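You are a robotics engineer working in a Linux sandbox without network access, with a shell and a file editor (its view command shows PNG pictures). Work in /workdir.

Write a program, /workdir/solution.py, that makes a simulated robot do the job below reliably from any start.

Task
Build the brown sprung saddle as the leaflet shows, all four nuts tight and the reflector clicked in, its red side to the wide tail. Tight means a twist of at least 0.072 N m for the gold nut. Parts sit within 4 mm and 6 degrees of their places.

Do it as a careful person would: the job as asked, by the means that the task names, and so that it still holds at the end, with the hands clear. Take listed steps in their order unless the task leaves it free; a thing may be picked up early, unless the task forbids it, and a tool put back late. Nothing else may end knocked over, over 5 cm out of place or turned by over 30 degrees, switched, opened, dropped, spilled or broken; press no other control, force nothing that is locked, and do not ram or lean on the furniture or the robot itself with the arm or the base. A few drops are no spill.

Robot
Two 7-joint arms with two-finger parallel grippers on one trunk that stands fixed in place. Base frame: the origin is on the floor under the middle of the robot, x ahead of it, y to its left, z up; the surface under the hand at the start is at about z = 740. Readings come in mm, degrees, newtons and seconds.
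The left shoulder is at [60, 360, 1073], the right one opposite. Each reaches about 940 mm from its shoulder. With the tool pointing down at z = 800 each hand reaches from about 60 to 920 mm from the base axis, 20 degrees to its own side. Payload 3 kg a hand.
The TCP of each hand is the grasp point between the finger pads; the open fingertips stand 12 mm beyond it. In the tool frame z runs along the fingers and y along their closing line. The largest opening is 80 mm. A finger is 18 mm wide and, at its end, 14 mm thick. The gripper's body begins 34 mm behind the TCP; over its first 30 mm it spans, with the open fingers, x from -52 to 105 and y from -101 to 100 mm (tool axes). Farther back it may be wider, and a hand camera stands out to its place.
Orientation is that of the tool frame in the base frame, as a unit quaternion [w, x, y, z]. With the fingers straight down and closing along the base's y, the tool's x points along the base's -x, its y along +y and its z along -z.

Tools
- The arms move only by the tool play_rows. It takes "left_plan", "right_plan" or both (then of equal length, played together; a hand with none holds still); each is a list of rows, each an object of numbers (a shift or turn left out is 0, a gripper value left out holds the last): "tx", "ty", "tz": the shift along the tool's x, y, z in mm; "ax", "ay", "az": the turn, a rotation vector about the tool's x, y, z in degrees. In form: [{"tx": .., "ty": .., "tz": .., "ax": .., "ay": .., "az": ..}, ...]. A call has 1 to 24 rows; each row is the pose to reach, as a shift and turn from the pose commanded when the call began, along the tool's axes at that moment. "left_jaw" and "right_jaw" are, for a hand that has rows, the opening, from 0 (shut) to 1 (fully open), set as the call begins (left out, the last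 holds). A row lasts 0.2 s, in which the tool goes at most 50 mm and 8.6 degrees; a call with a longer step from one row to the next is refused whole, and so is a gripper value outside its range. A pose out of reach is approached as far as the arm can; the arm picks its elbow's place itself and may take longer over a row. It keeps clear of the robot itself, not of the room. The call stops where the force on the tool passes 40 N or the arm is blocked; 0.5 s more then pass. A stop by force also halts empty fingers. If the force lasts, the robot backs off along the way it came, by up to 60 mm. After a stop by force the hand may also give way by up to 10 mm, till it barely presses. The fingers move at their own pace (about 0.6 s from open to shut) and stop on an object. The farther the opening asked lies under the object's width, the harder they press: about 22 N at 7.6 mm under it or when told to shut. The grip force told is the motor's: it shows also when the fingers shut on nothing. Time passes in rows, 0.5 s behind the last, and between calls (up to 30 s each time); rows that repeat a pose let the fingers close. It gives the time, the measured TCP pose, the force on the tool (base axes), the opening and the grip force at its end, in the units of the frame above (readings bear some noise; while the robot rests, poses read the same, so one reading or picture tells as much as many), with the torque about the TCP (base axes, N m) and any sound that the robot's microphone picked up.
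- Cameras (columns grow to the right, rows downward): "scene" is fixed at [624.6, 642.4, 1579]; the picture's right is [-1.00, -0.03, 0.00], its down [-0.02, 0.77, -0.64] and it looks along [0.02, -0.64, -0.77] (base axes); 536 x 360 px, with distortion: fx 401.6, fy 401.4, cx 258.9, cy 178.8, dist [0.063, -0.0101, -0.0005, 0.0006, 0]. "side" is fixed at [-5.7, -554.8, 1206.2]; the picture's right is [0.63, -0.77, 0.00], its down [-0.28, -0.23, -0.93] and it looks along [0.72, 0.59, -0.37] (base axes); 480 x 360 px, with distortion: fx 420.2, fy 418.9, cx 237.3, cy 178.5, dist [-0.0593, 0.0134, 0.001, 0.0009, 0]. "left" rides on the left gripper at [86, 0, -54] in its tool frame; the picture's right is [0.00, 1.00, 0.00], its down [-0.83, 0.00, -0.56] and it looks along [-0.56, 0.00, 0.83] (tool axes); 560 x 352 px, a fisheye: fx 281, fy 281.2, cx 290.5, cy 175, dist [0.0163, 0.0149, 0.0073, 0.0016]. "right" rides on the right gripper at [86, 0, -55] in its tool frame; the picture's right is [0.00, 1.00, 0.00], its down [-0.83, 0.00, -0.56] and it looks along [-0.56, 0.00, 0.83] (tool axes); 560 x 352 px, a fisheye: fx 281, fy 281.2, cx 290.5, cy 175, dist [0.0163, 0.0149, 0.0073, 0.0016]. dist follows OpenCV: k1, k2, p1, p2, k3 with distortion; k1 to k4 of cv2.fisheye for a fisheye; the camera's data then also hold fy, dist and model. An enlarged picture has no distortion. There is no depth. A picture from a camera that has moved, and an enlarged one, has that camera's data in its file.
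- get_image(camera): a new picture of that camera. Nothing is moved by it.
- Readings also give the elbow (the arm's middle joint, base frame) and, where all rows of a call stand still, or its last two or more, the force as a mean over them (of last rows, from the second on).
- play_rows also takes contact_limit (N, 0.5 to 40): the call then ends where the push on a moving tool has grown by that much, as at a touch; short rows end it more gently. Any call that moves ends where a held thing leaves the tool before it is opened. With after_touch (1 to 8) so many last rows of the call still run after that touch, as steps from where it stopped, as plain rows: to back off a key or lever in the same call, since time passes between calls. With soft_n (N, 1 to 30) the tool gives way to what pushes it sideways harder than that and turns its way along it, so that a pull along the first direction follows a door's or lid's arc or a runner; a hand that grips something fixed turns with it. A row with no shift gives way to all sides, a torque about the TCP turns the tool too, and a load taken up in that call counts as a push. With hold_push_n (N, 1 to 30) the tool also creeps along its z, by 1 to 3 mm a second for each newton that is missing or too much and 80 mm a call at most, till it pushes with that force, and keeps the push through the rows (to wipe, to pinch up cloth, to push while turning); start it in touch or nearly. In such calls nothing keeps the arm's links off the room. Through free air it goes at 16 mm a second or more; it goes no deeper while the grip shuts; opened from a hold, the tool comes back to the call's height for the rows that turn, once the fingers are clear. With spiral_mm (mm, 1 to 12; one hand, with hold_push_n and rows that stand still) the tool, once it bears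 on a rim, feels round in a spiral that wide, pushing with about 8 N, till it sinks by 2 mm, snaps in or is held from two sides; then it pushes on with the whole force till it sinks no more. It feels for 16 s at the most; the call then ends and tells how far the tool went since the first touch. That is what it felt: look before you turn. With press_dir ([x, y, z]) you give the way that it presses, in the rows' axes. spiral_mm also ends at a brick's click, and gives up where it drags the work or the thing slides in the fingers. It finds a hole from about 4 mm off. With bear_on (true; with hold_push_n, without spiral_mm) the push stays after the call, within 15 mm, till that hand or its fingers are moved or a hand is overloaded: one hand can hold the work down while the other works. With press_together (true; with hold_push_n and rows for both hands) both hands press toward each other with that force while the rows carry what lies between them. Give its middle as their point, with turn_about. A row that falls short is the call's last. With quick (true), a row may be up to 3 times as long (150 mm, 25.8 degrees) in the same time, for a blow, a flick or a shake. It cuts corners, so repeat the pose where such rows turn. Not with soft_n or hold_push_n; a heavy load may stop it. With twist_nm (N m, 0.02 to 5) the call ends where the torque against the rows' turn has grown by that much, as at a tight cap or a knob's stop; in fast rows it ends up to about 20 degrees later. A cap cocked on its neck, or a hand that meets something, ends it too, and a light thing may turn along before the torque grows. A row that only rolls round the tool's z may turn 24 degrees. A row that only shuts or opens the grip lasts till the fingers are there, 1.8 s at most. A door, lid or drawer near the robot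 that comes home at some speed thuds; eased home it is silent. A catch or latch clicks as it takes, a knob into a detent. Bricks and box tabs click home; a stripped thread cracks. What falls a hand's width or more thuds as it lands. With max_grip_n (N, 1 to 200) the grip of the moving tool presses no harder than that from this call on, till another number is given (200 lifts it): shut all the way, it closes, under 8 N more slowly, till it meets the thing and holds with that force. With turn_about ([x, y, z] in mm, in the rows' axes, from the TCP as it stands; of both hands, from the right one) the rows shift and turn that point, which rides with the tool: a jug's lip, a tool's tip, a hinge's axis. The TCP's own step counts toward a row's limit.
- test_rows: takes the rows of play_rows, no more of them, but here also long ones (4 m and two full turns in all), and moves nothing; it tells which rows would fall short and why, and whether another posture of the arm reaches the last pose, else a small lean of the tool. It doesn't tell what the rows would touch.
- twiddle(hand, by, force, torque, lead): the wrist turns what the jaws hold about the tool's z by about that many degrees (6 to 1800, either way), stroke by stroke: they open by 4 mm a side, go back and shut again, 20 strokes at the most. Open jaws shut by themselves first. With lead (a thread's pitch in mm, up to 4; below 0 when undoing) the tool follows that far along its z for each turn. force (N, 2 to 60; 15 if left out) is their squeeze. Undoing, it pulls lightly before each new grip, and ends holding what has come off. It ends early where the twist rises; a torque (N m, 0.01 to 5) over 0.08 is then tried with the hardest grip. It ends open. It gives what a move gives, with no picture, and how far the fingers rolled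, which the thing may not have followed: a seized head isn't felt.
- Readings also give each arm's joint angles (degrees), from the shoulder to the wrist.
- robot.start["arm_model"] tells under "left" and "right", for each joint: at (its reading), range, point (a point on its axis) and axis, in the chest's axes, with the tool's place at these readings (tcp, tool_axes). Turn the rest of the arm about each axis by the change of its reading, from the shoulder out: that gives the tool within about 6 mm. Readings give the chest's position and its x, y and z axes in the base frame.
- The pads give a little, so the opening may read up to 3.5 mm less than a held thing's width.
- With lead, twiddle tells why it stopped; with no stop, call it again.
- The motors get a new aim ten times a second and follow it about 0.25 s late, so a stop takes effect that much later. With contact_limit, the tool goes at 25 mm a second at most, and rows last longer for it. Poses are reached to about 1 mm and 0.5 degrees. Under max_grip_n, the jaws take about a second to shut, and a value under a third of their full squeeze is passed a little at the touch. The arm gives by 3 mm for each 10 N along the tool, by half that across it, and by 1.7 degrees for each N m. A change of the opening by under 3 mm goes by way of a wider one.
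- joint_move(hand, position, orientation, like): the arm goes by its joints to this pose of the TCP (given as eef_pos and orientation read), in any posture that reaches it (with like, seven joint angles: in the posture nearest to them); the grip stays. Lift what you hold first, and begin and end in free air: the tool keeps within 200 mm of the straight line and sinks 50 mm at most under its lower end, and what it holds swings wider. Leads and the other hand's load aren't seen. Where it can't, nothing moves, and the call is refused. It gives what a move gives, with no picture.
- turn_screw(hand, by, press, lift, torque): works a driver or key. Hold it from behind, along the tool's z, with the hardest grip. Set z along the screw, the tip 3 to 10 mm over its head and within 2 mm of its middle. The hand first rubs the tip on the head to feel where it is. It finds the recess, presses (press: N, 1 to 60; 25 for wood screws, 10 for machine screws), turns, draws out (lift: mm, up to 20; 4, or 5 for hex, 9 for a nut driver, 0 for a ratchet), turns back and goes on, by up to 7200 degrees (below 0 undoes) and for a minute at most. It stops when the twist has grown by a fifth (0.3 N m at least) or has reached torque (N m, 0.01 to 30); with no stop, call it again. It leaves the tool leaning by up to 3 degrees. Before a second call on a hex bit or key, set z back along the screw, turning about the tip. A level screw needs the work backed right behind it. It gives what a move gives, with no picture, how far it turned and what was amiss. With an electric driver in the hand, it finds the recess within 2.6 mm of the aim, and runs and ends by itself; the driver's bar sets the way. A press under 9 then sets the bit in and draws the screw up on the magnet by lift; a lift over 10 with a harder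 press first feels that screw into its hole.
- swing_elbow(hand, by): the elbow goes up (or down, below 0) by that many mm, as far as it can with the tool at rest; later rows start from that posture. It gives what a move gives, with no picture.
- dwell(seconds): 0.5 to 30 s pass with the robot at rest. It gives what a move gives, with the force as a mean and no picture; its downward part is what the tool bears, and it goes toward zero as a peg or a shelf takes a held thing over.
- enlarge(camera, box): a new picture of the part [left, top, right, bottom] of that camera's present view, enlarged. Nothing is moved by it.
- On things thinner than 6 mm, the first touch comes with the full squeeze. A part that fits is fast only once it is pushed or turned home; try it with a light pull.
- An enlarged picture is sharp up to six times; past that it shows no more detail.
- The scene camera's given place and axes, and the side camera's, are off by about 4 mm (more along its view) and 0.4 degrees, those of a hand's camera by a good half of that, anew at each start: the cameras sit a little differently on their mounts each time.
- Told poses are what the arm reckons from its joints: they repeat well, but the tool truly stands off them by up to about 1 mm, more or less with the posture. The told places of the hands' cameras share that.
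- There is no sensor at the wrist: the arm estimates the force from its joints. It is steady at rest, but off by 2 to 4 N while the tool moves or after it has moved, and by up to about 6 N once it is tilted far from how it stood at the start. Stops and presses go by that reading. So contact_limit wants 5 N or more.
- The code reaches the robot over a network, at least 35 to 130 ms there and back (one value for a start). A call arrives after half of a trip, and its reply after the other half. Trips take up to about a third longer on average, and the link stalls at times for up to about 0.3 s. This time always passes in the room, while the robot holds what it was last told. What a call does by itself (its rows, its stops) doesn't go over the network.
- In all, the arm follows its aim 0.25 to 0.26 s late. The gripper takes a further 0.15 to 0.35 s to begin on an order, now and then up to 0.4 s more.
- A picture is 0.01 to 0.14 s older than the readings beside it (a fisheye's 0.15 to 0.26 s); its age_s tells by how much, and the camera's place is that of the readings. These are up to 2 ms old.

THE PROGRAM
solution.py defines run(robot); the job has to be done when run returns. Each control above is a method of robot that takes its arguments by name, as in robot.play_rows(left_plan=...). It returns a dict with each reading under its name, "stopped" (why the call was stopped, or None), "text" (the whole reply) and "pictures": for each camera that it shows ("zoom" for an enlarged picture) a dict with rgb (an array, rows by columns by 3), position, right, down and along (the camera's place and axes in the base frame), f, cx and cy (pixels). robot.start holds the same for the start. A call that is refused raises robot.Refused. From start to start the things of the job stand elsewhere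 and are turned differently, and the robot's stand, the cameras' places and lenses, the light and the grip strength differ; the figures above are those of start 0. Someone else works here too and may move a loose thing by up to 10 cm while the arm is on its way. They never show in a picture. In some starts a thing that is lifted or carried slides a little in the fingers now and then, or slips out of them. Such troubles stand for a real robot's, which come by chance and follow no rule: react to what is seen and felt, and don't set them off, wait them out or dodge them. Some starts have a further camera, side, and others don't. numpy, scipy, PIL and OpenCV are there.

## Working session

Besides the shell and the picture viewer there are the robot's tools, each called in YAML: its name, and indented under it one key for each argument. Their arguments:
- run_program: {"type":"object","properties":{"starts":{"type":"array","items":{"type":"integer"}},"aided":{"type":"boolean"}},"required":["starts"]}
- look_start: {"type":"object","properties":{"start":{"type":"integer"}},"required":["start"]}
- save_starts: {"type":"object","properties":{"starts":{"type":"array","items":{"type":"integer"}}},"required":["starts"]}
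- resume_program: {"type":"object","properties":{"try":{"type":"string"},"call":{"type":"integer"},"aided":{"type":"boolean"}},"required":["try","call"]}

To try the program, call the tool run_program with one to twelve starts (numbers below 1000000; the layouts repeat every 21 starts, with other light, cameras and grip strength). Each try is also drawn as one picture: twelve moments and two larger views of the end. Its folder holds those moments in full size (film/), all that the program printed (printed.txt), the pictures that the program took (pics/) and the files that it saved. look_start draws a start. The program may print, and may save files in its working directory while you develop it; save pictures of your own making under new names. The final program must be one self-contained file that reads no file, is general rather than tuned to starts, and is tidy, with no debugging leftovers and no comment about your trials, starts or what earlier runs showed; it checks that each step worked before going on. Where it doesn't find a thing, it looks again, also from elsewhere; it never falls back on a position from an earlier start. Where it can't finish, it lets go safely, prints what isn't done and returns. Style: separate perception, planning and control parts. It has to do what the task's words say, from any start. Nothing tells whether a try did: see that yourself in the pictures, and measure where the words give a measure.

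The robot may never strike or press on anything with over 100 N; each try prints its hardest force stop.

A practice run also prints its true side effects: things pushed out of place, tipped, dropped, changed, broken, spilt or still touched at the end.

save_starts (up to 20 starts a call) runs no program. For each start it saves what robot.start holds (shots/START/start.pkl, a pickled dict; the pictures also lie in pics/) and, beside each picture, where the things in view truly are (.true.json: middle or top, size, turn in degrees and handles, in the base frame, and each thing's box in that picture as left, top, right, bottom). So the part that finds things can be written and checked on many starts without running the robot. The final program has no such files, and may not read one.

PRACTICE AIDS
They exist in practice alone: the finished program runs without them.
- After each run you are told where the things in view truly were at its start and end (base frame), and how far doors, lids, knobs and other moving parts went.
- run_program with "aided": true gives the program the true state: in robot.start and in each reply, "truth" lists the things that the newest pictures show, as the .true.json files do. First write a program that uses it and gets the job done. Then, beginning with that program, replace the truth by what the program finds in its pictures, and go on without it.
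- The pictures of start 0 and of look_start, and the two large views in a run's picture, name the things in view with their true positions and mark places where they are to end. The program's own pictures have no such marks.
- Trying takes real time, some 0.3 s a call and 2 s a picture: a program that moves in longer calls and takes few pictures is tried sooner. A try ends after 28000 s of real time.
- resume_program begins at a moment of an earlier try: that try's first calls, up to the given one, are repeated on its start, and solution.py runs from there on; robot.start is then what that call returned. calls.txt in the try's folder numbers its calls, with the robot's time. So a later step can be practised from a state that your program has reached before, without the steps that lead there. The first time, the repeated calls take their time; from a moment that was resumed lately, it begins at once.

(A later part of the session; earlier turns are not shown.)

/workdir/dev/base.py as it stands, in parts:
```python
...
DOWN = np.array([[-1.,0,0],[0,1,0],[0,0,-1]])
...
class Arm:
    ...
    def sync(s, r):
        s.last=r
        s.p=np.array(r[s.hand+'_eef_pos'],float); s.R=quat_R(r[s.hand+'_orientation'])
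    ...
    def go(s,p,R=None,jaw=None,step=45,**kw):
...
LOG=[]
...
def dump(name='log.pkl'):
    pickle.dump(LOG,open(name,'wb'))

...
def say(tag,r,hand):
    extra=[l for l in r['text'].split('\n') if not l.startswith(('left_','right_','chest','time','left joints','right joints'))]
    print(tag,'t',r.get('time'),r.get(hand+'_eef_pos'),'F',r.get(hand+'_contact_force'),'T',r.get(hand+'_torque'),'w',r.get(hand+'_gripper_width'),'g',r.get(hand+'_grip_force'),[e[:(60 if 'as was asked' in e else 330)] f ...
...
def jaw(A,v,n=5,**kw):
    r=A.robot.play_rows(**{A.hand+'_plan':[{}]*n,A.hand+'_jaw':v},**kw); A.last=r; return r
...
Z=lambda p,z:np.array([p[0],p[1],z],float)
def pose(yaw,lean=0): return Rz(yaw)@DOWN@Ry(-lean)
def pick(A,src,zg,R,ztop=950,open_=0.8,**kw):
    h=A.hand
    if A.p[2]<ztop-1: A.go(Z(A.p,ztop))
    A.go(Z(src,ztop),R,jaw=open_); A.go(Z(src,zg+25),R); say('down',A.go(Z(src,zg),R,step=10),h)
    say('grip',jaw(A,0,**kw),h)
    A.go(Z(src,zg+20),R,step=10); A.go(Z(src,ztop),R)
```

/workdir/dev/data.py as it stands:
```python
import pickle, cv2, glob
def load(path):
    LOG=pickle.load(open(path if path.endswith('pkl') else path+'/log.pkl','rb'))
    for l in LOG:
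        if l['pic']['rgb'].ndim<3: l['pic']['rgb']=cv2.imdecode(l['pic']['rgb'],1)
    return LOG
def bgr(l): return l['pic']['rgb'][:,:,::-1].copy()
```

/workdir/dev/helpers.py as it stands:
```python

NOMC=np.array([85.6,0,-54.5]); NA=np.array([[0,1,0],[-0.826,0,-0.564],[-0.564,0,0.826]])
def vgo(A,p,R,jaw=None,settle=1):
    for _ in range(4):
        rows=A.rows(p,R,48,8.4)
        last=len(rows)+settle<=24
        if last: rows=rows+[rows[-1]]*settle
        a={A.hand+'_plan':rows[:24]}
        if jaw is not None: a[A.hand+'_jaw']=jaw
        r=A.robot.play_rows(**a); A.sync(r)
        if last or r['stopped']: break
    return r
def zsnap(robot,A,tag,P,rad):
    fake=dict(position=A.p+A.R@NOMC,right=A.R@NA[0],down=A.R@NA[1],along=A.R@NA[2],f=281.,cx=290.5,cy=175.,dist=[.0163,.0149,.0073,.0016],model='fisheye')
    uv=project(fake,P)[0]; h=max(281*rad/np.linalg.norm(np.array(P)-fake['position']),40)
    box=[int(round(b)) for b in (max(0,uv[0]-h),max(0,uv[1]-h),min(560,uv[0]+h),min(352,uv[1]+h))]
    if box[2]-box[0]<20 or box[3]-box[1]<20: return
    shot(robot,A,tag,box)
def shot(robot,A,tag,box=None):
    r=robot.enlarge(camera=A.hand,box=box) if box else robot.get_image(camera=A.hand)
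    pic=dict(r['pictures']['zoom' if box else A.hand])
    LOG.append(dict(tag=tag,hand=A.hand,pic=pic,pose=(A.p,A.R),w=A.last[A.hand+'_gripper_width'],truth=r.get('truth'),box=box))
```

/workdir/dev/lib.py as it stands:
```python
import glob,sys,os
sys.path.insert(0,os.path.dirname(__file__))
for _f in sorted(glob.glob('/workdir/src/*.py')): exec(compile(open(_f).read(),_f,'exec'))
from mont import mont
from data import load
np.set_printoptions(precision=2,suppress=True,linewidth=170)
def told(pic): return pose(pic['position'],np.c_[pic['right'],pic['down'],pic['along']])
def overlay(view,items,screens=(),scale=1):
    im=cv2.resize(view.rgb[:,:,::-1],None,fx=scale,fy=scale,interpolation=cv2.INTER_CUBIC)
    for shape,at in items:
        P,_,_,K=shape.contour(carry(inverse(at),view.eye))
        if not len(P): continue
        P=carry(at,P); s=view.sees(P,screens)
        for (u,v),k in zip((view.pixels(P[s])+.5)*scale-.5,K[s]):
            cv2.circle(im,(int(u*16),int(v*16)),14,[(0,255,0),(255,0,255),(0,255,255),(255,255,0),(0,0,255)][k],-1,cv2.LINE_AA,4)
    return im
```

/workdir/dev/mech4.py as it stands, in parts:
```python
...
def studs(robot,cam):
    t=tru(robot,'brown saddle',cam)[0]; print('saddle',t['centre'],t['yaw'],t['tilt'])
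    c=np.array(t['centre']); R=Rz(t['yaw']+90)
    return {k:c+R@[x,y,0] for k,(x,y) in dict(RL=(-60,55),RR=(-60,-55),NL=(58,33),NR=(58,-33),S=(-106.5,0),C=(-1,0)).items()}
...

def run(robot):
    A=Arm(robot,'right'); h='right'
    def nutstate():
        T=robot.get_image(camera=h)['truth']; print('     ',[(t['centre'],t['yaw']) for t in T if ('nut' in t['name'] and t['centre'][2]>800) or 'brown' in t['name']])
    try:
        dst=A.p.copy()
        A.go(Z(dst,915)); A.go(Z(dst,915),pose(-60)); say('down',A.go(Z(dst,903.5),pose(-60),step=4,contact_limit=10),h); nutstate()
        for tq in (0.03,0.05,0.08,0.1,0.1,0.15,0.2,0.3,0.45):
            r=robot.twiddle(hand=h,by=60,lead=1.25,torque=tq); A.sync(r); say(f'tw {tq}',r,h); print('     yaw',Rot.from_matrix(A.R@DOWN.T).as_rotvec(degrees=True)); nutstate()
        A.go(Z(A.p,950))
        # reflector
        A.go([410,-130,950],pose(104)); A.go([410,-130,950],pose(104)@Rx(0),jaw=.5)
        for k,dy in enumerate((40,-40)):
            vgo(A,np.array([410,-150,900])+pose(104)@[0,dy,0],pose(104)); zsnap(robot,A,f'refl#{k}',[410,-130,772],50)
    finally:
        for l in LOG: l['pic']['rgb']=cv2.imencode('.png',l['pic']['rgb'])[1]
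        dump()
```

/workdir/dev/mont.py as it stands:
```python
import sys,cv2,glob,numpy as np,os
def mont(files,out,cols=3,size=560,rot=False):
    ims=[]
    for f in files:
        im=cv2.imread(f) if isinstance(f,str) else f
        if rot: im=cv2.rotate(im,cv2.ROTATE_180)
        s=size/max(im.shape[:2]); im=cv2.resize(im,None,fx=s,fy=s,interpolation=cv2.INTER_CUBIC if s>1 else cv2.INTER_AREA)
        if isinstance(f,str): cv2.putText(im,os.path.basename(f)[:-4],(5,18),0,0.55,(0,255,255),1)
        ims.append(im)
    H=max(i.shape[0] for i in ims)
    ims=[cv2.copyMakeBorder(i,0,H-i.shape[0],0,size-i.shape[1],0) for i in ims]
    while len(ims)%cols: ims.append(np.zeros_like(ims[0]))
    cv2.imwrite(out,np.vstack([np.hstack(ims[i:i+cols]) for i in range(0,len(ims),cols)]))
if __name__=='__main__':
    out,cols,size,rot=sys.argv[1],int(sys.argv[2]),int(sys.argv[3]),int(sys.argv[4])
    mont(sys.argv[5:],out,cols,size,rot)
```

```bash
cd /workdir && python3 - <<'E'
b=open('dev/base.py').read()
b=b.replace("('left_','right_','chest',","('stops so far','left_','right_','chest',")
open('dev/base.py','w').write(b)
s=open('dev/mech.py').read()
s=s[:s.index('def run')]
s+='''
def run(robot):
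    A=Arm(robot,'right'); h='right'
    def nutstate():
        T=robot.get_image(camera=h)['truth']; return [(t['centre'],t['yaw']) for t in T if (('nut' in t['name'] or 'refl' in t['name']) and t['centre'][2]>800) or 'brown' in t['name']]
    def roll(deg,step=24,lead=0,pre=0,jaw=None,**kw):
        n=int(np.ceil(abs(deg)/step)); rows=[{}]*pre+[dict(az=deg*(i+1)/n,tz=lead*deg/360*(i+1)/n) for i in range(n)]
        if jaw is not None: kw['right_jaw']=jaw
        r=robot.play_rows(right_plan=rows,**kw); A.sync(r); return r
    yaw=lambda:round(Rot.from_matrix(A.R@DOWN.T).as_rotvec(degrees=True)[2],1)
    try:
        dst=A.p.copy()
        A.go(Z(dst,915)); A.go(Z(dst,915),pose(-1)); A.go(Z(dst,903.5),pose(-1),step=4); jaw(A,0)
        r=roll(-14,7); print('back',yaw(),r['right_torque'],nutstate())
        for k in range(15):
            r=roll(5,2.5); print(k,yaw(),r['right_torque'],r['right_gripper_width'],nutstate() if k%2==0 else '',[l for l in r['text'].split('\\n') if 'sound' in l or 'heard' in l])
        jaw(A,.3); A.go(Z(A.p,950)); print(nutstate())
        A.go([410,-130,950],pose(104),jaw=1)
        for k,dy in enumerate((40,-40)):
            vgo(A,np.array([410,-150,900])+pose(104)@[0,dy,0],pose(104)); zsnap(robot,A,f'refl#{k}',[410,-130,772],50)
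        pick(A,[410,-130],784,pose(104),ztop=950,open_=1)
        A.go([440,50,950],DOWN); dst=studs(robot,h)['S']
        for k,dy in enumerate((30,-30)):
            vgo(A,Z(dst,915)+[0,dy,0],DOWN); shot(robot,A,f'sock#{k}',[150,40,430,320])
        A.go(Z(dst,875),DOWN); print(nutstate())
        for lim in (10,18,28):
            r=A.go(Z(A.p,845),DOWN,step=3,contact_limit=lim); say(f'press{lim}',r,h); print(nutstate())
        shot(robot,A,'pressed',[150,40,430,320])
        r=A.go(A.p+[0,0,4],DOWN,step=1,contact_limit=6); say('pull',r,h); print(nutstate())
        jaw(A,1); A.go(Z(A.p,950)); print(nutstate())
        pick(A,[602,-140],778,pose(94),ztop=945,open_=.35)
        A.go([520,20,945],pose(20)); dst=studs(robot,h)['RR']
        A.go(Z(dst,918)); r=A.go(Z(dst,900),step=3,contact_limit=8); say('touch',r,h)
        for k in range(5):
            r=roll(120,24,1.25,pre=1 if k else 0,jaw=0); t=r['time']; T=r['right_torque']; w=r['right_gripper_width']
            r=roll(-120,24,0,pre=1,jaw=.27); print('stroke',t,r['time'],T,w,r['right_gripper_width'],A.p,yaw(),nutstate())
    finally:
        for l in LOG: l['pic']['rgb']=cv2.imencode('.png',l['pic']['rgb'])[1]
        dump()
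'''
open('dev/mech4.py','w').write(s)
E
cat dev/base.py dev/helpers.py dev/mech4.py > solution.py
```

```text
(no output)
```

resume_program:
  try: "011_start5"
  call: 207
  aided: true

```text
start 5: the program ran to its end; ended at 482 s after 89 calls; force stops 0; side effects: none; picture: runs/013_start5/film.png
truly, at the start (base frame, mm): wide coil spring middle [522.0, 407.0, 775.0], turned 151.0 degrees; large spring cap middle [410.0, 386.0, 758.0], turned -55.0 degrees; wide coil spring middle [480.0, 209.0, 775.0], turned -21.0 degrees; large spring cap middle [500.0, 310.0, 764.0], turned -90.0 degrees; slim coil spring middle [493.0, -292.0, 775.0], turned 36.0 degrees; small spring cap middle [358.0, 95.0, 746.0], turned -160.0 degrees; slim coil spring middle [490.0, -100.0, 775.0], turned 163.0 degrees; small spring cap middle [618.0, -254.0, 758.0], turned 105.0 degrees; rail frame middle [615.0, 295.0, 770.0], turned -90.0 degrees; gold nut middle [550.0, -140.0, 768.0], turned -90.0 degrees; gold nut middle [550.0, -195.0, 768.0], turned -73.0 degrees; gold nut middle [602.0, -140.0, 768.0], turned -56.0 degrees; gold nut middle [602.0, -195.0, 768.0], turned -39.0 degrees; tail reflector middle [410.0, -130.0, 772.0], turned 15.0 degrees; brown saddle middle [540.0, 50.0, 825.0], turned -90.0 degrees; saddle work board middle [540.0, 50.0, 777.0], turned -90.0 degrees
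truly, at the end (base frame, mm): wide coil spring middle [479.0, -4.0, 853.0], turned 149.0 degrees; large spring cap middle [479.0, -5.0, 877.0], turned -56.0 degrees; wide coil spring middle [479.0, 104.0, 853.0], turned 69.0 degrees; large spring cap middle [479.0, 105.0, 877.0], turned -91.0 degrees; slim coil spring middle [596.0, 17.0, 853.0], turned 33.0 degrees; small spring cap middle [597.0, 82.0, 877.0], turned -161.0 degrees; slim coil spring middle [597.0, 82.0, 853.0], turned 74.0 degrees; small spring cap middle [597.0, 17.0, 877.0], turned 105.0 degrees; rail frame middle [536.0, 51.0, 892.0], turned -90.0 degrees; gold nut middle [550.0, -140.0, 768.0], turned -90.0 degrees; gold nut middle [597.0, 16.0, 893.0], turned -151.0 degrees; gold nut middle [478.0, -5.0, 898.0], turned -11.0 degrees; gold nut middle [602.0, -195.0, 768.0], turned -39.0 degrees; tail reflector middle [431.0, 51.0, 851.0], turned -91.0 degrees; brown saddle middle [539.0, 49.0, 825.0], turned -91.0 degrees; saddle work board middle [540.0, 50.0, 777.0], turned -90.0 degrees
34.0, 49.0, 863.0], -89.0), ([541.0, 49.0, 825.0], -90.0)]
press10 t 433.1 [433.0, 48.7, 870.5] F [-1.9, 1.6, 0.5] T [0.06, 0.09, 0.04] w 55.4 g 38.4 ['stopped in row 4 (right hand): the force on the tool changed']
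[([599.0, 16.0, 893.0], -150.0), ([433.0, 49.0, 859.0], -90.0), ([541.0, 49.0, 825.0], -90.0)]
press18 t 435.0 [433.0, 48.9, 862.0] F [-2.7, 0.7, 3.9] T [-0.07, 0.06, 0.0] w 55.4 g 38.0 ['heard: snap', 'stopped in row 7 (right hand): the force on the tool changed']
[([599.0, 16.0, 893.0], -150.0), ([433.0, 49.0, 850.0], -90.0), ([541.0, 49.0, 825.0], -90.0)]
press28 t 436.7 [433.0, 48.7, 862.0] F [-3.8, -0.4, 1.4] T [-0.03, -0.04, 0.17] w 55.4 g 38.2 ['stopped in row 6 (right hand): the force on the tool changed']
[([599.0, 16.0, 893.0], -150.0), ([433.0, 49.0, 850.0], -89.0), ([541.0, 49.0, 825.0], -90.0)]
pull t 438.4 [433.7, 48.5, 864.3] F [-2.7, 0.9, -0.6] T [-0.08, 0.12, 0.11] w 55.4 g 37.8 ['heard: pop']
[([599.0, 16.0, 893.0], -150.0), ([434.0, 49.0, 853.0], -90.0), ([541.0, 49.0, 825.0], -90.0)]
[([599.0, 16.0, 893.0], -150.0), ([433.0, 49.0, 851.0], -91.0), ([541.0, 49.0, 825.0], -90.0)]
down t 448.0 [601.9, -139.7, 778.2] F [0.3, 0.8, 0.7] T [-0.01, 0.07, 0.04] w 28.0 g 0.0 []
grip t 449.9 [601.7, -139.6, 778.3] F [1.1, -0.1, 1.1] T [-0.06, 0.12, 0.03] w 12.0 g 38.3 []
saddle [541.0, 49.0, 825.0] -90.0 0
touch t 458.1 [480.7, -6.0, 910.6] F [1.3, 1.6, 1.9] T [-0.13, 0.1, 0.08] w 12.0 g 37.9 ['stopped in row 5 (right hand): the force on the tool changed']
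stroke 460.2 462.6 [0.05, 0.11, 0.09] 12.0 22.1 [481.3  -5.9 910.8] 20.3 [([599.0, 16.0, 893.0], -151.0), ([481.0, -6.0, 900.0], 111.0), ([433.0, 50.0, 851.0], -91.0), ([541.0, 49.0, 825.0], -90.0)]
stroke 464.8 467.3 [-0.03, 0.23, 0.14] 12.0 22.1 [481.1  -5.  910. ] 20.4 [([598.0, 16.0, 893.0], -151.0), ([480.0, -5.0, 900.0], -10.0), ([433.0, 50.0, 851.0], -91.0), ([540.0, 49.0, 825.0], -91.0)]
stroke 469.7 472.7 [-0.04, 0.25, -0.08] 12.0 22.1 [482.   -5.9 909.6] 20.2 [([598.0, 16.0, 893.0], -151.0), ([479.0, -5.0, 899.0], -131.0), ([432.0, 51.0, 851.0], -91.0), ([540.0, 49.0, 825.0], -91.0)]
stroke 474.7 477.2 [-0.1, 0.17, 0.06] 12.0 22.1 [480.7  -5.6 909.3] 20.5 [([597.0, 16.0, 893.0], -151.0), ([479.0, -5.0, 899.0], 109.0), ([432.0, 50.0, 851.0], -91.0), ([540.0, 49.0, 825.0], -91.0)]
stroke 479.4 482.4 [-0.13, 0.25, 0.06] 12.0 22.1 [481.2  -5.3 909. ] 20.1 [([597.0, 16.0, 893.0], -151.0), ([478.0, -5.0, 898.0], -11.0), ([431.0, 51.0, 851.0], -91.0), ([539.0, 49.0, 825.0], -91.0)]
```

```bash
cd /workdir; cut -c1-260 runs/013_start5/printed.txt | head -36; python3 - <<'E'
import sys; sys.path.insert(0,'dev')
from lib import *
from data import bgr
L=load('runs/013_start5')
mont([bgr(l) for l in L][-3:],'view/a.png',3,500)
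E
```

```text
back 12.7 [0.05, 0.11, 0.08] [([599.0, 16.0, 893.0], -77.0), ([541.0, 49.0, 825.0], -90.0)]
0 8.0 [-0.01, -0.02, 0.09] 12.0 [([599.0, 16.0, 893.0], -82.0), ([541.0, 49.0, 825.0], -90.0)] []
1 3.1 [0.1, -0.05, 0.13] 12.0  []
2 -2.3 [-0.04, -0.09, 0.12] 12.0 [([599.0, 16.0, 893.0], -92.0), ([541.0, 49.0, 825.0], -90.0)] []
3 -7.2 [-0.03, 0.04, 0.1] 12.0  []
4 -11.9 [-0.08, 0.02, 0.15] 12.0 [([599.0, 16.0, 893.0], -102.0), ([541.0, 49.0, 825.0], -90.0)] []
5 -17.1 [-0.24, 0.1, 0.18] 12.0  []
6 -22.3 [-0.12, -0.01, 0.21] 12.0 [([599.0, 16.0, 893.0], -112.0), ([541.0, 49.0, 825.0], -90.0)] []
7 -27.1 [0.01, -0.03, 0.15] 12.0  []
8 -32.2 [-0.06, -0.04, 0.16] 12.0 [([599.0, 16.0, 893.0], -122.0), ([541.0, 49.0, 825.0], -90.0)] []
9 -36.8 [0.06, -0.09, 0.19] 12.0  []
10 -41.9 [-0.02, 0.16, 0.22] 12.0 [([599.0, 16.0, 893.0], -132.0), ([541.0, 49.0, 825.0], -90.0)] []
11 -46.9 [-0.02, 0.03, 0.2] 12.0  []
12 -52.0 [-0.02, 0.08, 0.23] 12.0 [([599.0, 16.0, 893.0], -141.0), ([541.0, 49.0, 825.0], -90.0)] []
13 -57.0 [0.06, 0.09, 0.23] 12.0  []
14 -61.7 [-0.18, 0.13, 0.22] 12.0 [([599.0, 16.0, 893.0], -150.0), ([541.0, 49.0, 825.0], -90.0)] []
[([599.0, 16.0, 893.0], -150.0), ([541.0, 49.0, 825.0], -90.0)]
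down t 420.9 [410.3, -129.9, 783.8] F [0.5, 0.3, 2.9] T [-0.11, -0.04, 0.1] w 80.1 g 0.1 []
grip t 422.9 [410.2, -129.9, 783.9] F [0.2, -0.6, 1.4] T [0.15, 0.12, 0.14] w 55.4 g 38.2 []
saddle [541.0, 49.0, 825.0] -90.0 0
[([599.0, 16.0, 893.0], -150.0), ([434.0, 49.0, 863.0], -89.0), ([541.0, 49.0, 825.0], -90.0)]
press10 t 433.1 [433.0, 48.7, 870.5] F [-1.9, 1.6, 0.5] T [0.06, 0.09, 0.04] w 55.4 g 38.4 ['stopped in row 4 (right hand): the force on the tool changed']
[([599.0, 16.0, 893.0], -150.0), ([433.0, 49.0, 859.0], -90.0), ([541.0, 49.0, 825.0], -90.0)]
press18 t 435.0 [433.0, 48.9, 862.0] F [-2.7, 0.7, 3.9] T [-0.07, 0.06, 0.0] w 55.4 g 38.0 ['heard: snap', 'stopped in row 7 (right hand): the force on the tool changed']
[([599.0, 16.0, 893.0], -150.0), ([433.0, 49.0, 850.0], -90.0), ([541.0, 49.0, 825.0], -90.0)]
press28 t 436.7 [433.0, 48.7, 862.0] F [-3.8, -0.4, 1.4] T [-0.03, -0.04, 0.17] w 55.4 g 38.2 ['stopped in row 6 (right hand): the force on the tool changed']
[([599.0, 16.0, 893.0], -150.0), ([433.0, 49.0, 850.0], -89.0), ([541.0, 49.0, 825.0], -90.0)]
pull t 438.4 [433.7, 48.5, 864.3] F [-2.7, 0.9, -0.6] T [-0.08, 0.12, 0.11] w 55.4 g 37.8 ['heard: pop']
[([599.0, 16.0, 893.0], -150.0), ([434.0, 49.0, 853.0], -90.0), ([541.0, 49.0, 825.0], -90.0)]
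[([599.0, 16.0, 893.0], -150.0), ([433.0, 49.0, 851.0], -91.0), ([541.0, 49.0, 825.0], -90.0)]
down t 448.0 [601.9, -139.7, 778.2] F [0.3, 0.8, 0.7] T [-0.01, 0.07, 0.04] w 28.0 g 0.0 []
grip t 449.9 [601.7, -139.6, 778.3] F [1.1, -0.1, 1.1] T [-0.06, 0.12, 0.03] w 12.0 g 38.3 []
saddle [541.0, 49.0, 825.0] -90.0 0
touch t 458.1 [480.7, -6.0, 910.6] F [1.3, 1.6, 1.9] T [-0.13, 0.1, 0.08] w 12.0 g 37.9 ['stopped in row 5 (right hand): the force on the tool changed']
stroke 460.2 462.6 [0.05, 0.11, 0.09] 12.0 22.1 [481.3  -5.9 910.8] 20.3 [([599.0, 16.0, 893.0], -151.0), ([481.0, -6.0, 900.0], 111.0), ([433.0, 50.0, 851.0], -91.0), ([541.0, 49.0, 825.0], -90.0)]
stroke 464.8 467.3 [-0.03, 0.23, 0.14] 12.0 22.1 [481.1  -5.  910. ] 20.4 [([598.0, 16.0, 893.0], -151.0), ([480.0, -5.0, 900.0], -10.0), ([433.0, 50.0, 851.0], -91.0), ([540.0, 49.0, 825.0], -91.0)]
```

View /workdir/view/a.png

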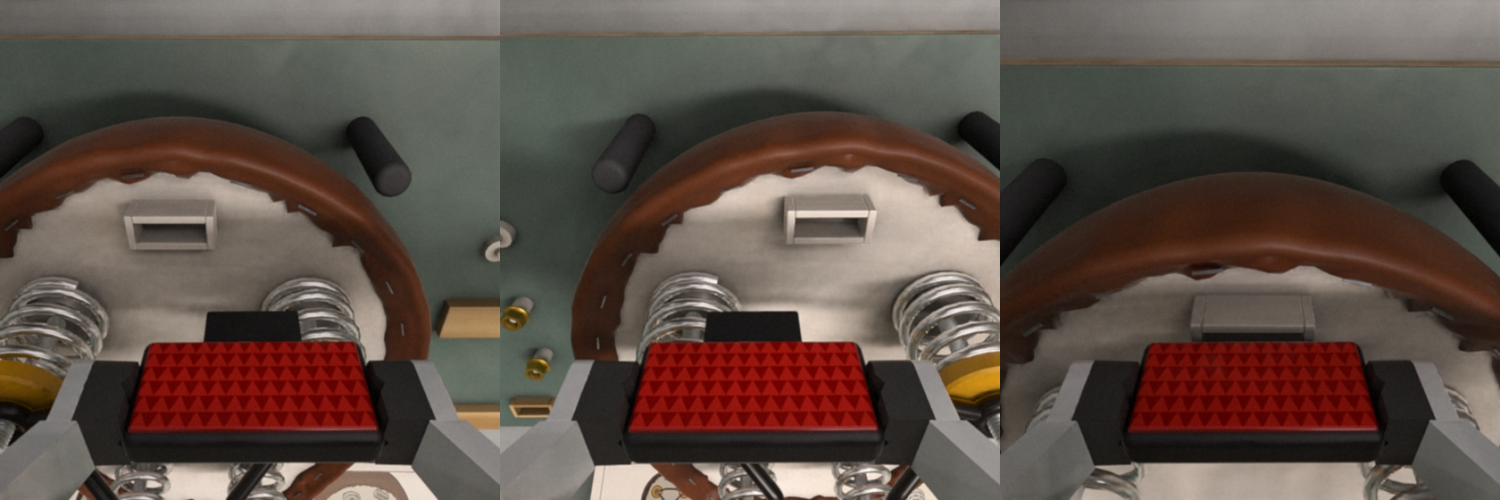

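```bash
cd /workdir && python3 - <<'E'
s=open('dev/mech4.py').read()
a=s.index("        dst=A.p.copy()"); b=s.index("    finally")
s=s[:a]+'''        def nut():
            T=robot.get_image(camera=h)['truth']; n=[t for t in T if 'nut' in t['name'] and t['centre'][2]>800][0]; return n
        def regrip():
            n=nut(); y=(n['yaw']+90+45)%60-45
            jaw(A,.27,1); A.go(Z(A.p,903.5),pose(y)); jaw(A,0,1); return n['yaw']
        heard=lambda r:[l for l in r['text'].split('\\n') if 'heard' in l]
        dst=A.p.copy()
        A.go(Z(dst,915)); A.go(Z(dst,915),pose(-61)); A.go(Z(dst,903.5),pose(-61),step=4); jaw(A,0)
        roll(-60,12); jaw(A,.27,1); roll(60,12); jaw(A,0,1); roll(-60,12)
        for tw in (.03,.05,.08,.05,.08,.08,.1,.1,.12,.14,.16,.2,.25,.3,.4,.5,.7):
            y0=regrip(); t0=yaw(); T0=A.last['right_torque'][2]
            r=roll(60,5,twist_nm=tw); print(tw,'nut',y0,'tool',t0,'->',yaw(),'Tz',T0,r['right_torque'][2],'w',r['right_gripper_width'],(r['stopped'] or '')[:60],nutstate(),heard(r))
'''+s[b:]
open('dev/mech5.py','w').write(s)
E
cat dev/base.py dev/helpers.py dev/mech5.py > solution.py
```

```text
(no output)
```

resume_program:
  try: "011_start5"
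  call: 207
  aided: true

```text
start 5: the program ran to its end; ended at 483 s after 111 calls; force stops 0; side effects: sprung nut1 is still touched; picture: runs/014_start5/film.png
truly, at the start (base frame, mm): wide coil spring middle [522.0, 407.0, 775.0], turned 151.0 degrees; large spring cap middle [410.0, 386.0, 758.0], turned -55.0 degrees; wide coil spring middle [480.0, 209.0, 775.0], turned -21.0 degrees; large spring cap middle [500.0, 310.0, 764.0], turned -90.0 degrees; slim coil spring middle [493.0, -292.0, 775.0], turned 36.0 degrees; small spring cap middle [358.0, 95.0, 746.0], turned -160.0 degrees; slim coil spring middle [490.0, -100.0, 775.0], turned 163.0 degrees; small spring cap middle [618.0, -254.0, 758.0], turned 105.0 degrees; rail frame middle [615.0, 295.0, 770.0], turned -90.0 degrees; gold nut middle [550.0, -140.0, 768.0], turned -90.0 degrees; gold nut middle [550.0, -195.0, 768.0], turned -73.0 degrees; gold nut middle [602.0, -140.0, 768.0], turned -56.0 degrees; gold nut middle [602.0, -195.0, 768.0], turned -39.0 degrees; tail reflector middle [410.0, -130.0, 772.0], turned 15.0 degrees; brown saddle middle [540.0, 50.0, 825.0], turned -90.0 degrees; saddle work board middle [540.0, 50.0, 777.0], turned -90.0 degrees
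truly, at the end (base frame, mm): wide coil spring middle [480.0, -5.0, 853.0], turned 149.0 degrees; large spring cap middle [480.0, -5.0, 877.0], turned -56.0 degrees; wide coil spring middle [482.0, 104.0, 853.0], turned 68.0 degrees; large spring cap middle [481.0, 104.0, 877.0], turned -91.0 degrees; slim coil spring middle [598.0, 15.0, 853.0], turned 33.0 degrees; small spring cap middle [599.0, 81.0, 877.0], turned -161.0 degrees; slim coil spring middle [599.0, 81.0, 853.0], turned 74.0 degrees; small spring cap middle [598.0, 15.0, 877.0], turned 105.0 degrees; rail frame middle [538.0, 49.0, 892.0], turned -91.0 degrees; gold nut middle [550.0, -140.0, 768.0], turned -90.0 degrees; gold nut middle [598.0, 14.0, 893.0], turned 175.0 degrees; gold nut middle [602.0, -140.0, 768.0], turned -56.0 degrees; gold nut middle [602.0, -195.0, 768.0], turned -39.0 degrees; tail reflector middle [410.0, -130.0, 772.0], turned 14.0 degrees; brown saddle middle [541.0, 48.0, 825.0], turned -91.0 degrees; saddle work board middle [540.0, 50.0, 777.0], turned -90.0 degrees
0, 893.0], -61.0), ([541.0, 49.0, 825.0], -90.0)] []
0.05 nut -61.0 tool -30.9 -> -31.6 Tz 0.06 0.09 w 12.0 stopped in row 2 (right hand): the torque grew by the amount [([599.0, 16.0, 893.0], -62.0), ([541.0, 49.0, 825.0], -90.0)] []
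0.08 nut -62.0 tool -32.0 -> -91.9 Tz 0.14 0.09 w 12.0  [([599.0, 16.0, 893.0], -122.0), ([541.0, 49.0, 825.0], -90.0)] []
0.08 nut -122.0 tool -32.0 -> -32.6 Tz 0.03 0.13 w 12.0 stopped in row 2 (right hand): the torque grew by the amount [([598.0, 15.0, 893.0], -122.0), ([540.0, 49.0, 825.0], -90.0)] []
0.1 nut -122.0 tool -32.2 -> -34.1 Tz 0.13 0.0 w 12.0 stopped in row 2 (right hand): the torque grew by the amount [([598.0, 15.0, 893.0], -124.0), ([540.0, 49.0, 825.0], -90.0)] []
0.1 nut -124.0 tool -34.1 -> -34.3 Tz 0.11 0.04 w 12.0 stopped in row 2 (right hand): the torque grew by the amount [([598.0, 15.0, 893.0], -124.0), ([540.0, 49.0, 825.0], -90.0)] []
0.12 nut -124.0 tool -33.8 -> -35.5 Tz 0.09 0.1 w 12.0 stopped in row 2 (right hand): the torque grew by the amount [([598.0, 15.0, 893.0], -126.0), ([540.0, 49.0, 825.0], -90.0)] []
0.14 nut -126.0 tool -36.1 -> -40.7 Tz 0.02 0.11 w 12.0 stopped in row 3 (right hand): the torque grew by the amount [([598.0, 15.0, 893.0], -130.0), ([540.0, 49.0, 825.0], -90.0)] []
0.16 nut -130.0 tool -39.8 -> -41.7 Tz -0.03 0.14 w 12.0 stopped in row 2 (right hand): the torque grew by the amount [([598.0, 15.0, 893.0], -132.0), ([540.0, 49.0, 825.0], -90.0)] []
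0.2 nut -132.0 tool -41.7 -> -70.7 Tz 0.11 0.13 w 12.0 stopped in row 7 (right hand): the torque grew by the amount [([598.0, 15.0, 893.0], -160.0), ([540.0, 49.0, 825.0], -90.0)] []
0.25 nut -160.0 tool -10.0 -> -16.8 Tz 0.17 -0.01 w 12.0 stopped in row 3 (right hand): the torque grew by the amount [([598.0, 15.0, 893.0], -166.0), ([540.0, 48.0, 825.0], -90.0)] []
0.3 nut -166.0 tool -16.2 -> -20.9 Tz 0.05 0.09 w 12.0 stopped in row 3 (right hand): the torque grew by the amount [([598.0, 15.0, 893.0], -171.0), ([541.0, 48.0, 825.0], -91.0)] []
0.4 nut -171.0 tool -20.9 -> -27.8 Tz -0.03 -0.05 w 12.0 stopped in row 3 (right hand): the torque grew by the amount [([598.0, 15.0, 893.0], -177.0), ([541.0, 48.0, 825.0], -91.0)] []
0.5 nut -177.0 tool -26.9 -> -33.9 Tz -0.01 0.06 w 12.0 stopped in row 3 (right hand): the torque grew by the amount [([598.0, 15.0, 893.0], 178.0), ([541.0, 48.0, 825.0], -91.0)] []
0.7 nut 178.0 tool -32.0 -> -92.4 Tz 0.04 -0.05 w 12.3  [([598.0, 14.0, 893.0], 175.0), ([541.0, 48.0, 825.0], -91.0)] []
```

```bash
cd /workdir; cut -c1-260 runs/014_start5/printed.txt | head -9
```

```text
0.03 nut 29.0 tool -0.8 -> -6.0 Tz 0.08 0.11 w 12.3 stopped in row 3 (right hand): the torque grew by the amount [([598.0, 16.0, 893.0], 23.0), ([541.0, 49.0, 825.0], -90.0)] []
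0.05 nut 23.0 tool -6.9 -> -67.2 Tz 0.12 0.03 w 12.3  [([599.0, 16.0, 893.0], -37.0), ([541.0, 49.0, 825.0], -90.0)] []
0.08 nut -37.0 tool -6.4 -> -31.4 Tz 0.08 0.03 w 12.0 stopped in row 6 (right hand): the torque grew by the amount [([599.0, 16.0, 893.0], -61.0), ([541.0, 49.0, 825.0], -90.0)] []
0.05 nut -61.0 tool -30.9 -> -31.6 Tz 0.06 0.09 w 12.0 stopped in row 2 (right hand): the torque grew by the amount [([599.0, 16.0, 893.0], -62.0), ([541.0, 49.0, 825.0], -90.0)] []
0.08 nut -62.0 tool -32.0 -> -91.9 Tz 0.14 0.09 w 12.0  [([599.0, 16.0, 893.0], -122.0), ([541.0, 49.0, 825.0], -90.0)] []
0.08 nut -122.0 tool -32.0 -> -32.6 Tz 0.03 0.13 w 12.0 stopped in row 2 (right hand): the torque grew by the amount [([598.0, 15.0, 893.0], -122.0), ([540.0, 49.0, 825.0], -90.0)] []
0.1 nut -122.0 tool -32.2 -> -34.1 Tz 0.13 0.0 w 12.0 stopped in row 2 (right hand): the torque grew by the amount [([598.0, 15.0, 893.0], -124.0), ([540.0, 49.0, 825.0], -90.0)] []
0.1 nut -124.0 tool -34.1 -> -34.3 Tz 0.11 0.04 w 12.0 stopped in row 2 (right hand): the torque grew by the amount [([598.0, 15.0, 893.0], -124.0), ([540.0, 49.0, 825.0], -90.0)] []
0.12 nut -124.0 tool -33.8 -> -35.5 Tz 0.09 0.1 w 12.0 stopped in row 2 (right hand): the torque grew by the amount [([598.0, 15.0, 893.0], -126.0), ([540.0, 49.0, 825.0], -90.0)] []
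```

```bash
cd /workdir && python3 - <<'E'
import json,glob,numpy as np
ab={'wide coil spring':'W','slim coil spring':'S','large spring cap':'L','small spring cap':'c','tail reflector':'R'}
for n in range(20):
    T={}
    for f in glob.glob(f'shots/{n}/pics/*.true.json'):
        for t in json.load(open(f))['things']: T[(t['name'],tuple(t['centre']))]=t
    c=[t for t in T.values() if t['name']=='brown saddle'][0]['centre']
    o=[]
    for t in sorted(T.values(),key=lambda t:t['name']):
        if t['name'] in ab:
            p=np.array(t['centre']); d=min(np.hypot(p[0]-60,p[1]-s*360) for s in (1,-1))
            o.append(f"{ab[t['name']]}({p[0]-c[0]:.0f},{p[1]-c[1]:.0f},{p[2]:.0f})"+(f"t{t['tilt']}" if t['tilt'] else '')+(f"y{t['yaw']:.0f}" if 'refl' in t['name'] else '')+(f"!{d:.0f}" if d>780 else ''))
    print(n,[int(v) for v in c],' '.join(o))
E
```

```text
0 [690, 0, 825] L(-49,168,761)t15 L(-65,298,758) S(-57,-316,775) S(-61,-222,775) c(172,-226,749)t20!813 c(-139,-338,758) R(118,-170,772)y-119 W(-97,236,775) W(-133,320,775)
1 [640, -100, 825] L(-40,185,764) L(-54,346,758) S(-63,-313,775) S(12,-345,775) c(-167,-292,753)t49 c(77,-337,758) R(203,-294,745)t90y-103!784 W(-139,210,775) W(-112,340,775)
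2 [690, -50, 825] L(-35,166,761)t15 L(-184,15,746) S(-24,-304,775) S(-87,-348,775) c(131,-237,763)t36 c(-172,-209,749)t20 R(198,81,760)y93!891 W(-47,296,775) W(-127,346,775)
3 [690, -50, 825] L(-124,326,758) L(-40,310,758) S(-123,-233,775) S(-145,-287,775) c(-41,-168,760)t15 c(118,-188,762)t30 R(67,-327,772)y131 W(-94,161,775) W(-182,230,763)
4 [690, -100, 825] L(-121,242,758) L(-41,221,758) S(93,-307,775) S(-58,-344,775) c(-185,54,746) c(-143,-225,758) R(177,-299,760)y-9!808 W(-149,159,775) W(-116,356,775)
5 [540, 50, 825] L(-130,336,758) L(-40,260,764) S(-47,-342,775) S(-50,-150,775) c(-182,45,746) c(78,-304,758) R(-130,-180,772)y15 W(-18,357,775) W(-60,159,775)
6 [590, -50, 825] L(-40,185,764) L(-177,247,749)t13 S(-183,-189,763) S(-156,-328,775) c(-184,-80,746) c(-29,-337,758) R(-121,-147,772)y4 W(-42,255,775) W(-117,346,775)
7 [740, -100, 825] L(-77,324,758) L(-68,175,758) S(-183,-247,763) S(109,-294,775)!790 c(-79,-264,758) c(-66,-339,758) R(6,-307,772)y-166 W(-138,198,775) W(-147,347,775)
8 [640, -100, 825] L(-40,185,764) L(-143,328,758) S(-178,-222,763) S(89,-339,775) c(172,-22,749)t20!789 c(-4,-312,758) R(153,-215,772)y-94 W(-183,118,763) W(-86,263,775)
9 [690, -50, 825] L(-56,326,758) L(-40,160,758)t2 S(-72,-329,775) S(-14,-310,775) c(138,-195,762)t35 c(137,-295,758) R(-132,-315,772)y-116 W(-146,330,775) W(-119,187,775)
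10 [690, 0, 825] L(184,87,746)!859 L(-176,321,749)t14 S(-60,-208,775) S(-177,-248,763) c(-56,-346,758) c(172,-303,749)t20!804 R(6,-340,772)y-141 W(-88,167,775) W(-187,168,768)t17
11 [740, 0, 825] L(-65,220,758) L(-183,163,746) S(-181,-34,763) S(25,-298,775) c(-172,87,749)t20 c(-82,-321,758) R(132,-170,772)y83!834 W(-98,351,775) W(-132,280,775)
12 [590, 0, 825] L(-176,159,749)t14 L(-74,222,758) S(-177,-52,763) S(-116,-286,775) c(-183,-282,746) c(-38,-195,761)t23 R(147,-280,772)y-104 W(-181,300,769)t20 W(-18,354,775)
13 [640, 50, 825] L(-40,185,764) L(-64,246,758)t2 S(24,-333,775) S(-180,35,763) c(-188,-266,746) c(-49,-338,758) R(-153,-161,772)y63 W(-105,162,775) W(-141,299,775)
14 [690, 50, 825] L(-40,185,764) L(-39,291,758) S(-35,-318,775) S(-114,-180,775) c(50,-318,758) c(-168,-336,753)t45 R(142,-291,772)y-42!781 W(-126,224,775) W(-126,295,775)
15 [690, 0, 825] L(-171,337,752)t33 L(-51,212,758) S(177,-102,763)!847 S(204,-281,757)t90!838 c(124,-190,762)t35 c(-124,-216,758) R(-72,-333,772)y-111 W(-146,173,775) W(-75,328,775)
16 [540, -100, 825] L(-55,157,758) L(-111,351,758) S(103,-299,775) S(8,-320,775) c(-136,-225,758) c(-115,-346,758) R(180,-240,760)y120 W(-71,229,775) W(-187,266,768)t17
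17 [690, -100, 825] L(-44,237,760)t9 L(-187,153,746) S(203,-292,757)t90!834 S(-85,-153,775) c(-175,-259,748)t17 c(-180,-101,746) R(176,-209,760)y-76!808 W(-113,229,775) W(-96,335,775)
18 [590, 50, 825] L(-40,185,764) L(-184,327,746) S(-130,-154,775) S(-112,-334,775) c(111,-157,758) c(53,-335,758) R(-176,-141,760)y-97 W(-131,184,775) W(-105,331,775)
19 [540, 100, 825] L(-40,185,764) L(-121,338,758) S(0,-333,775) S(187,-124,763) c(-91,-341,758) c(-42,-151,758) R(145,-293,772)y93 W(-127,198,775) W(-44,258,775)
```

```bash
cd /workdir && python3 - <<'E'
import sys; sys.path.insert(0,'dev')
from lib import *
from data import bgr
import pickle
L=load('runs/007_start2')
mont([bgr(l) for l in L if l['tag'] in('surveyA','surveyB','surveyC','surveyD')],'view/a.png',3,560)
mont([f'shots/{n}/pics/000_scene.png' for n in range(20)],'view/b.png',5,340)
s=pickle.load(open('shots/0/start.pkl','rb'))
print(s.keys()); print(s['arm_model']['left']); print([ (j['at'],j['range']) for j in s['arm_model']['right']['joints']] if 'joints' in s['arm_model']['right'] else '')
E
```

```text
dict_keys(['stopped', 'text', 'time', 'left_eef_pos', 'left_orientation', 'left_contact_force', 'left_torque', 'left_gripper_width', 'left_grip_force', 'left_joint angles', 'left_elbow', 'right_eef_pos', 'right_orientation', 'right_contact_force', 'right_torque', 'right_gripper_width', 'right_grip_force', 'right_joint angles', 'right_elbow', 'chest position', 'chest axes', 'pictures', 'arm_model'])
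{'at': [11.93, -10.29, 5.88, 120.96, 1.18, 69.21, 17.33], 'range': [[-164.0, 164.0], [-99.0, 99.0], [-164.0, 164.0], [6.0, 174.0], [-164.0, 164.0], [-33.0, 179.0], [-209.0, 119.0]], 'point': [[60.0, 360.0, 0.0], [60.0, 360.0, 0.0], [4.8, 371.7, 310.9], [82.0, 346.7, 325.6], [452.3, 229.6, 266.8], [452.3, 229.6, 266.8], [536.4, 203.3, 160.0]], 'axis': [[0.0, 0.0, -1.0], [0.2067, 0.9784, 0.0], [0.1748, -0.0369, -0.9839], [0.3041, 0.9525, 0.0183], [-0.8929, 0.2783, 0.3538], [0.2972, 0.9548, -0.0009], [-0.0009, 0.0012, 1.0]], 'slides': [False, False, False, False, False, False, False], 'tcp': [536.5, 203.2, 60.0], 'tool_axes': [[-1.0, -0.0006, -0.0009], [-0.0006, 1.0, -0.0012], [0.0009, -0.0012, -1.0]]}
```

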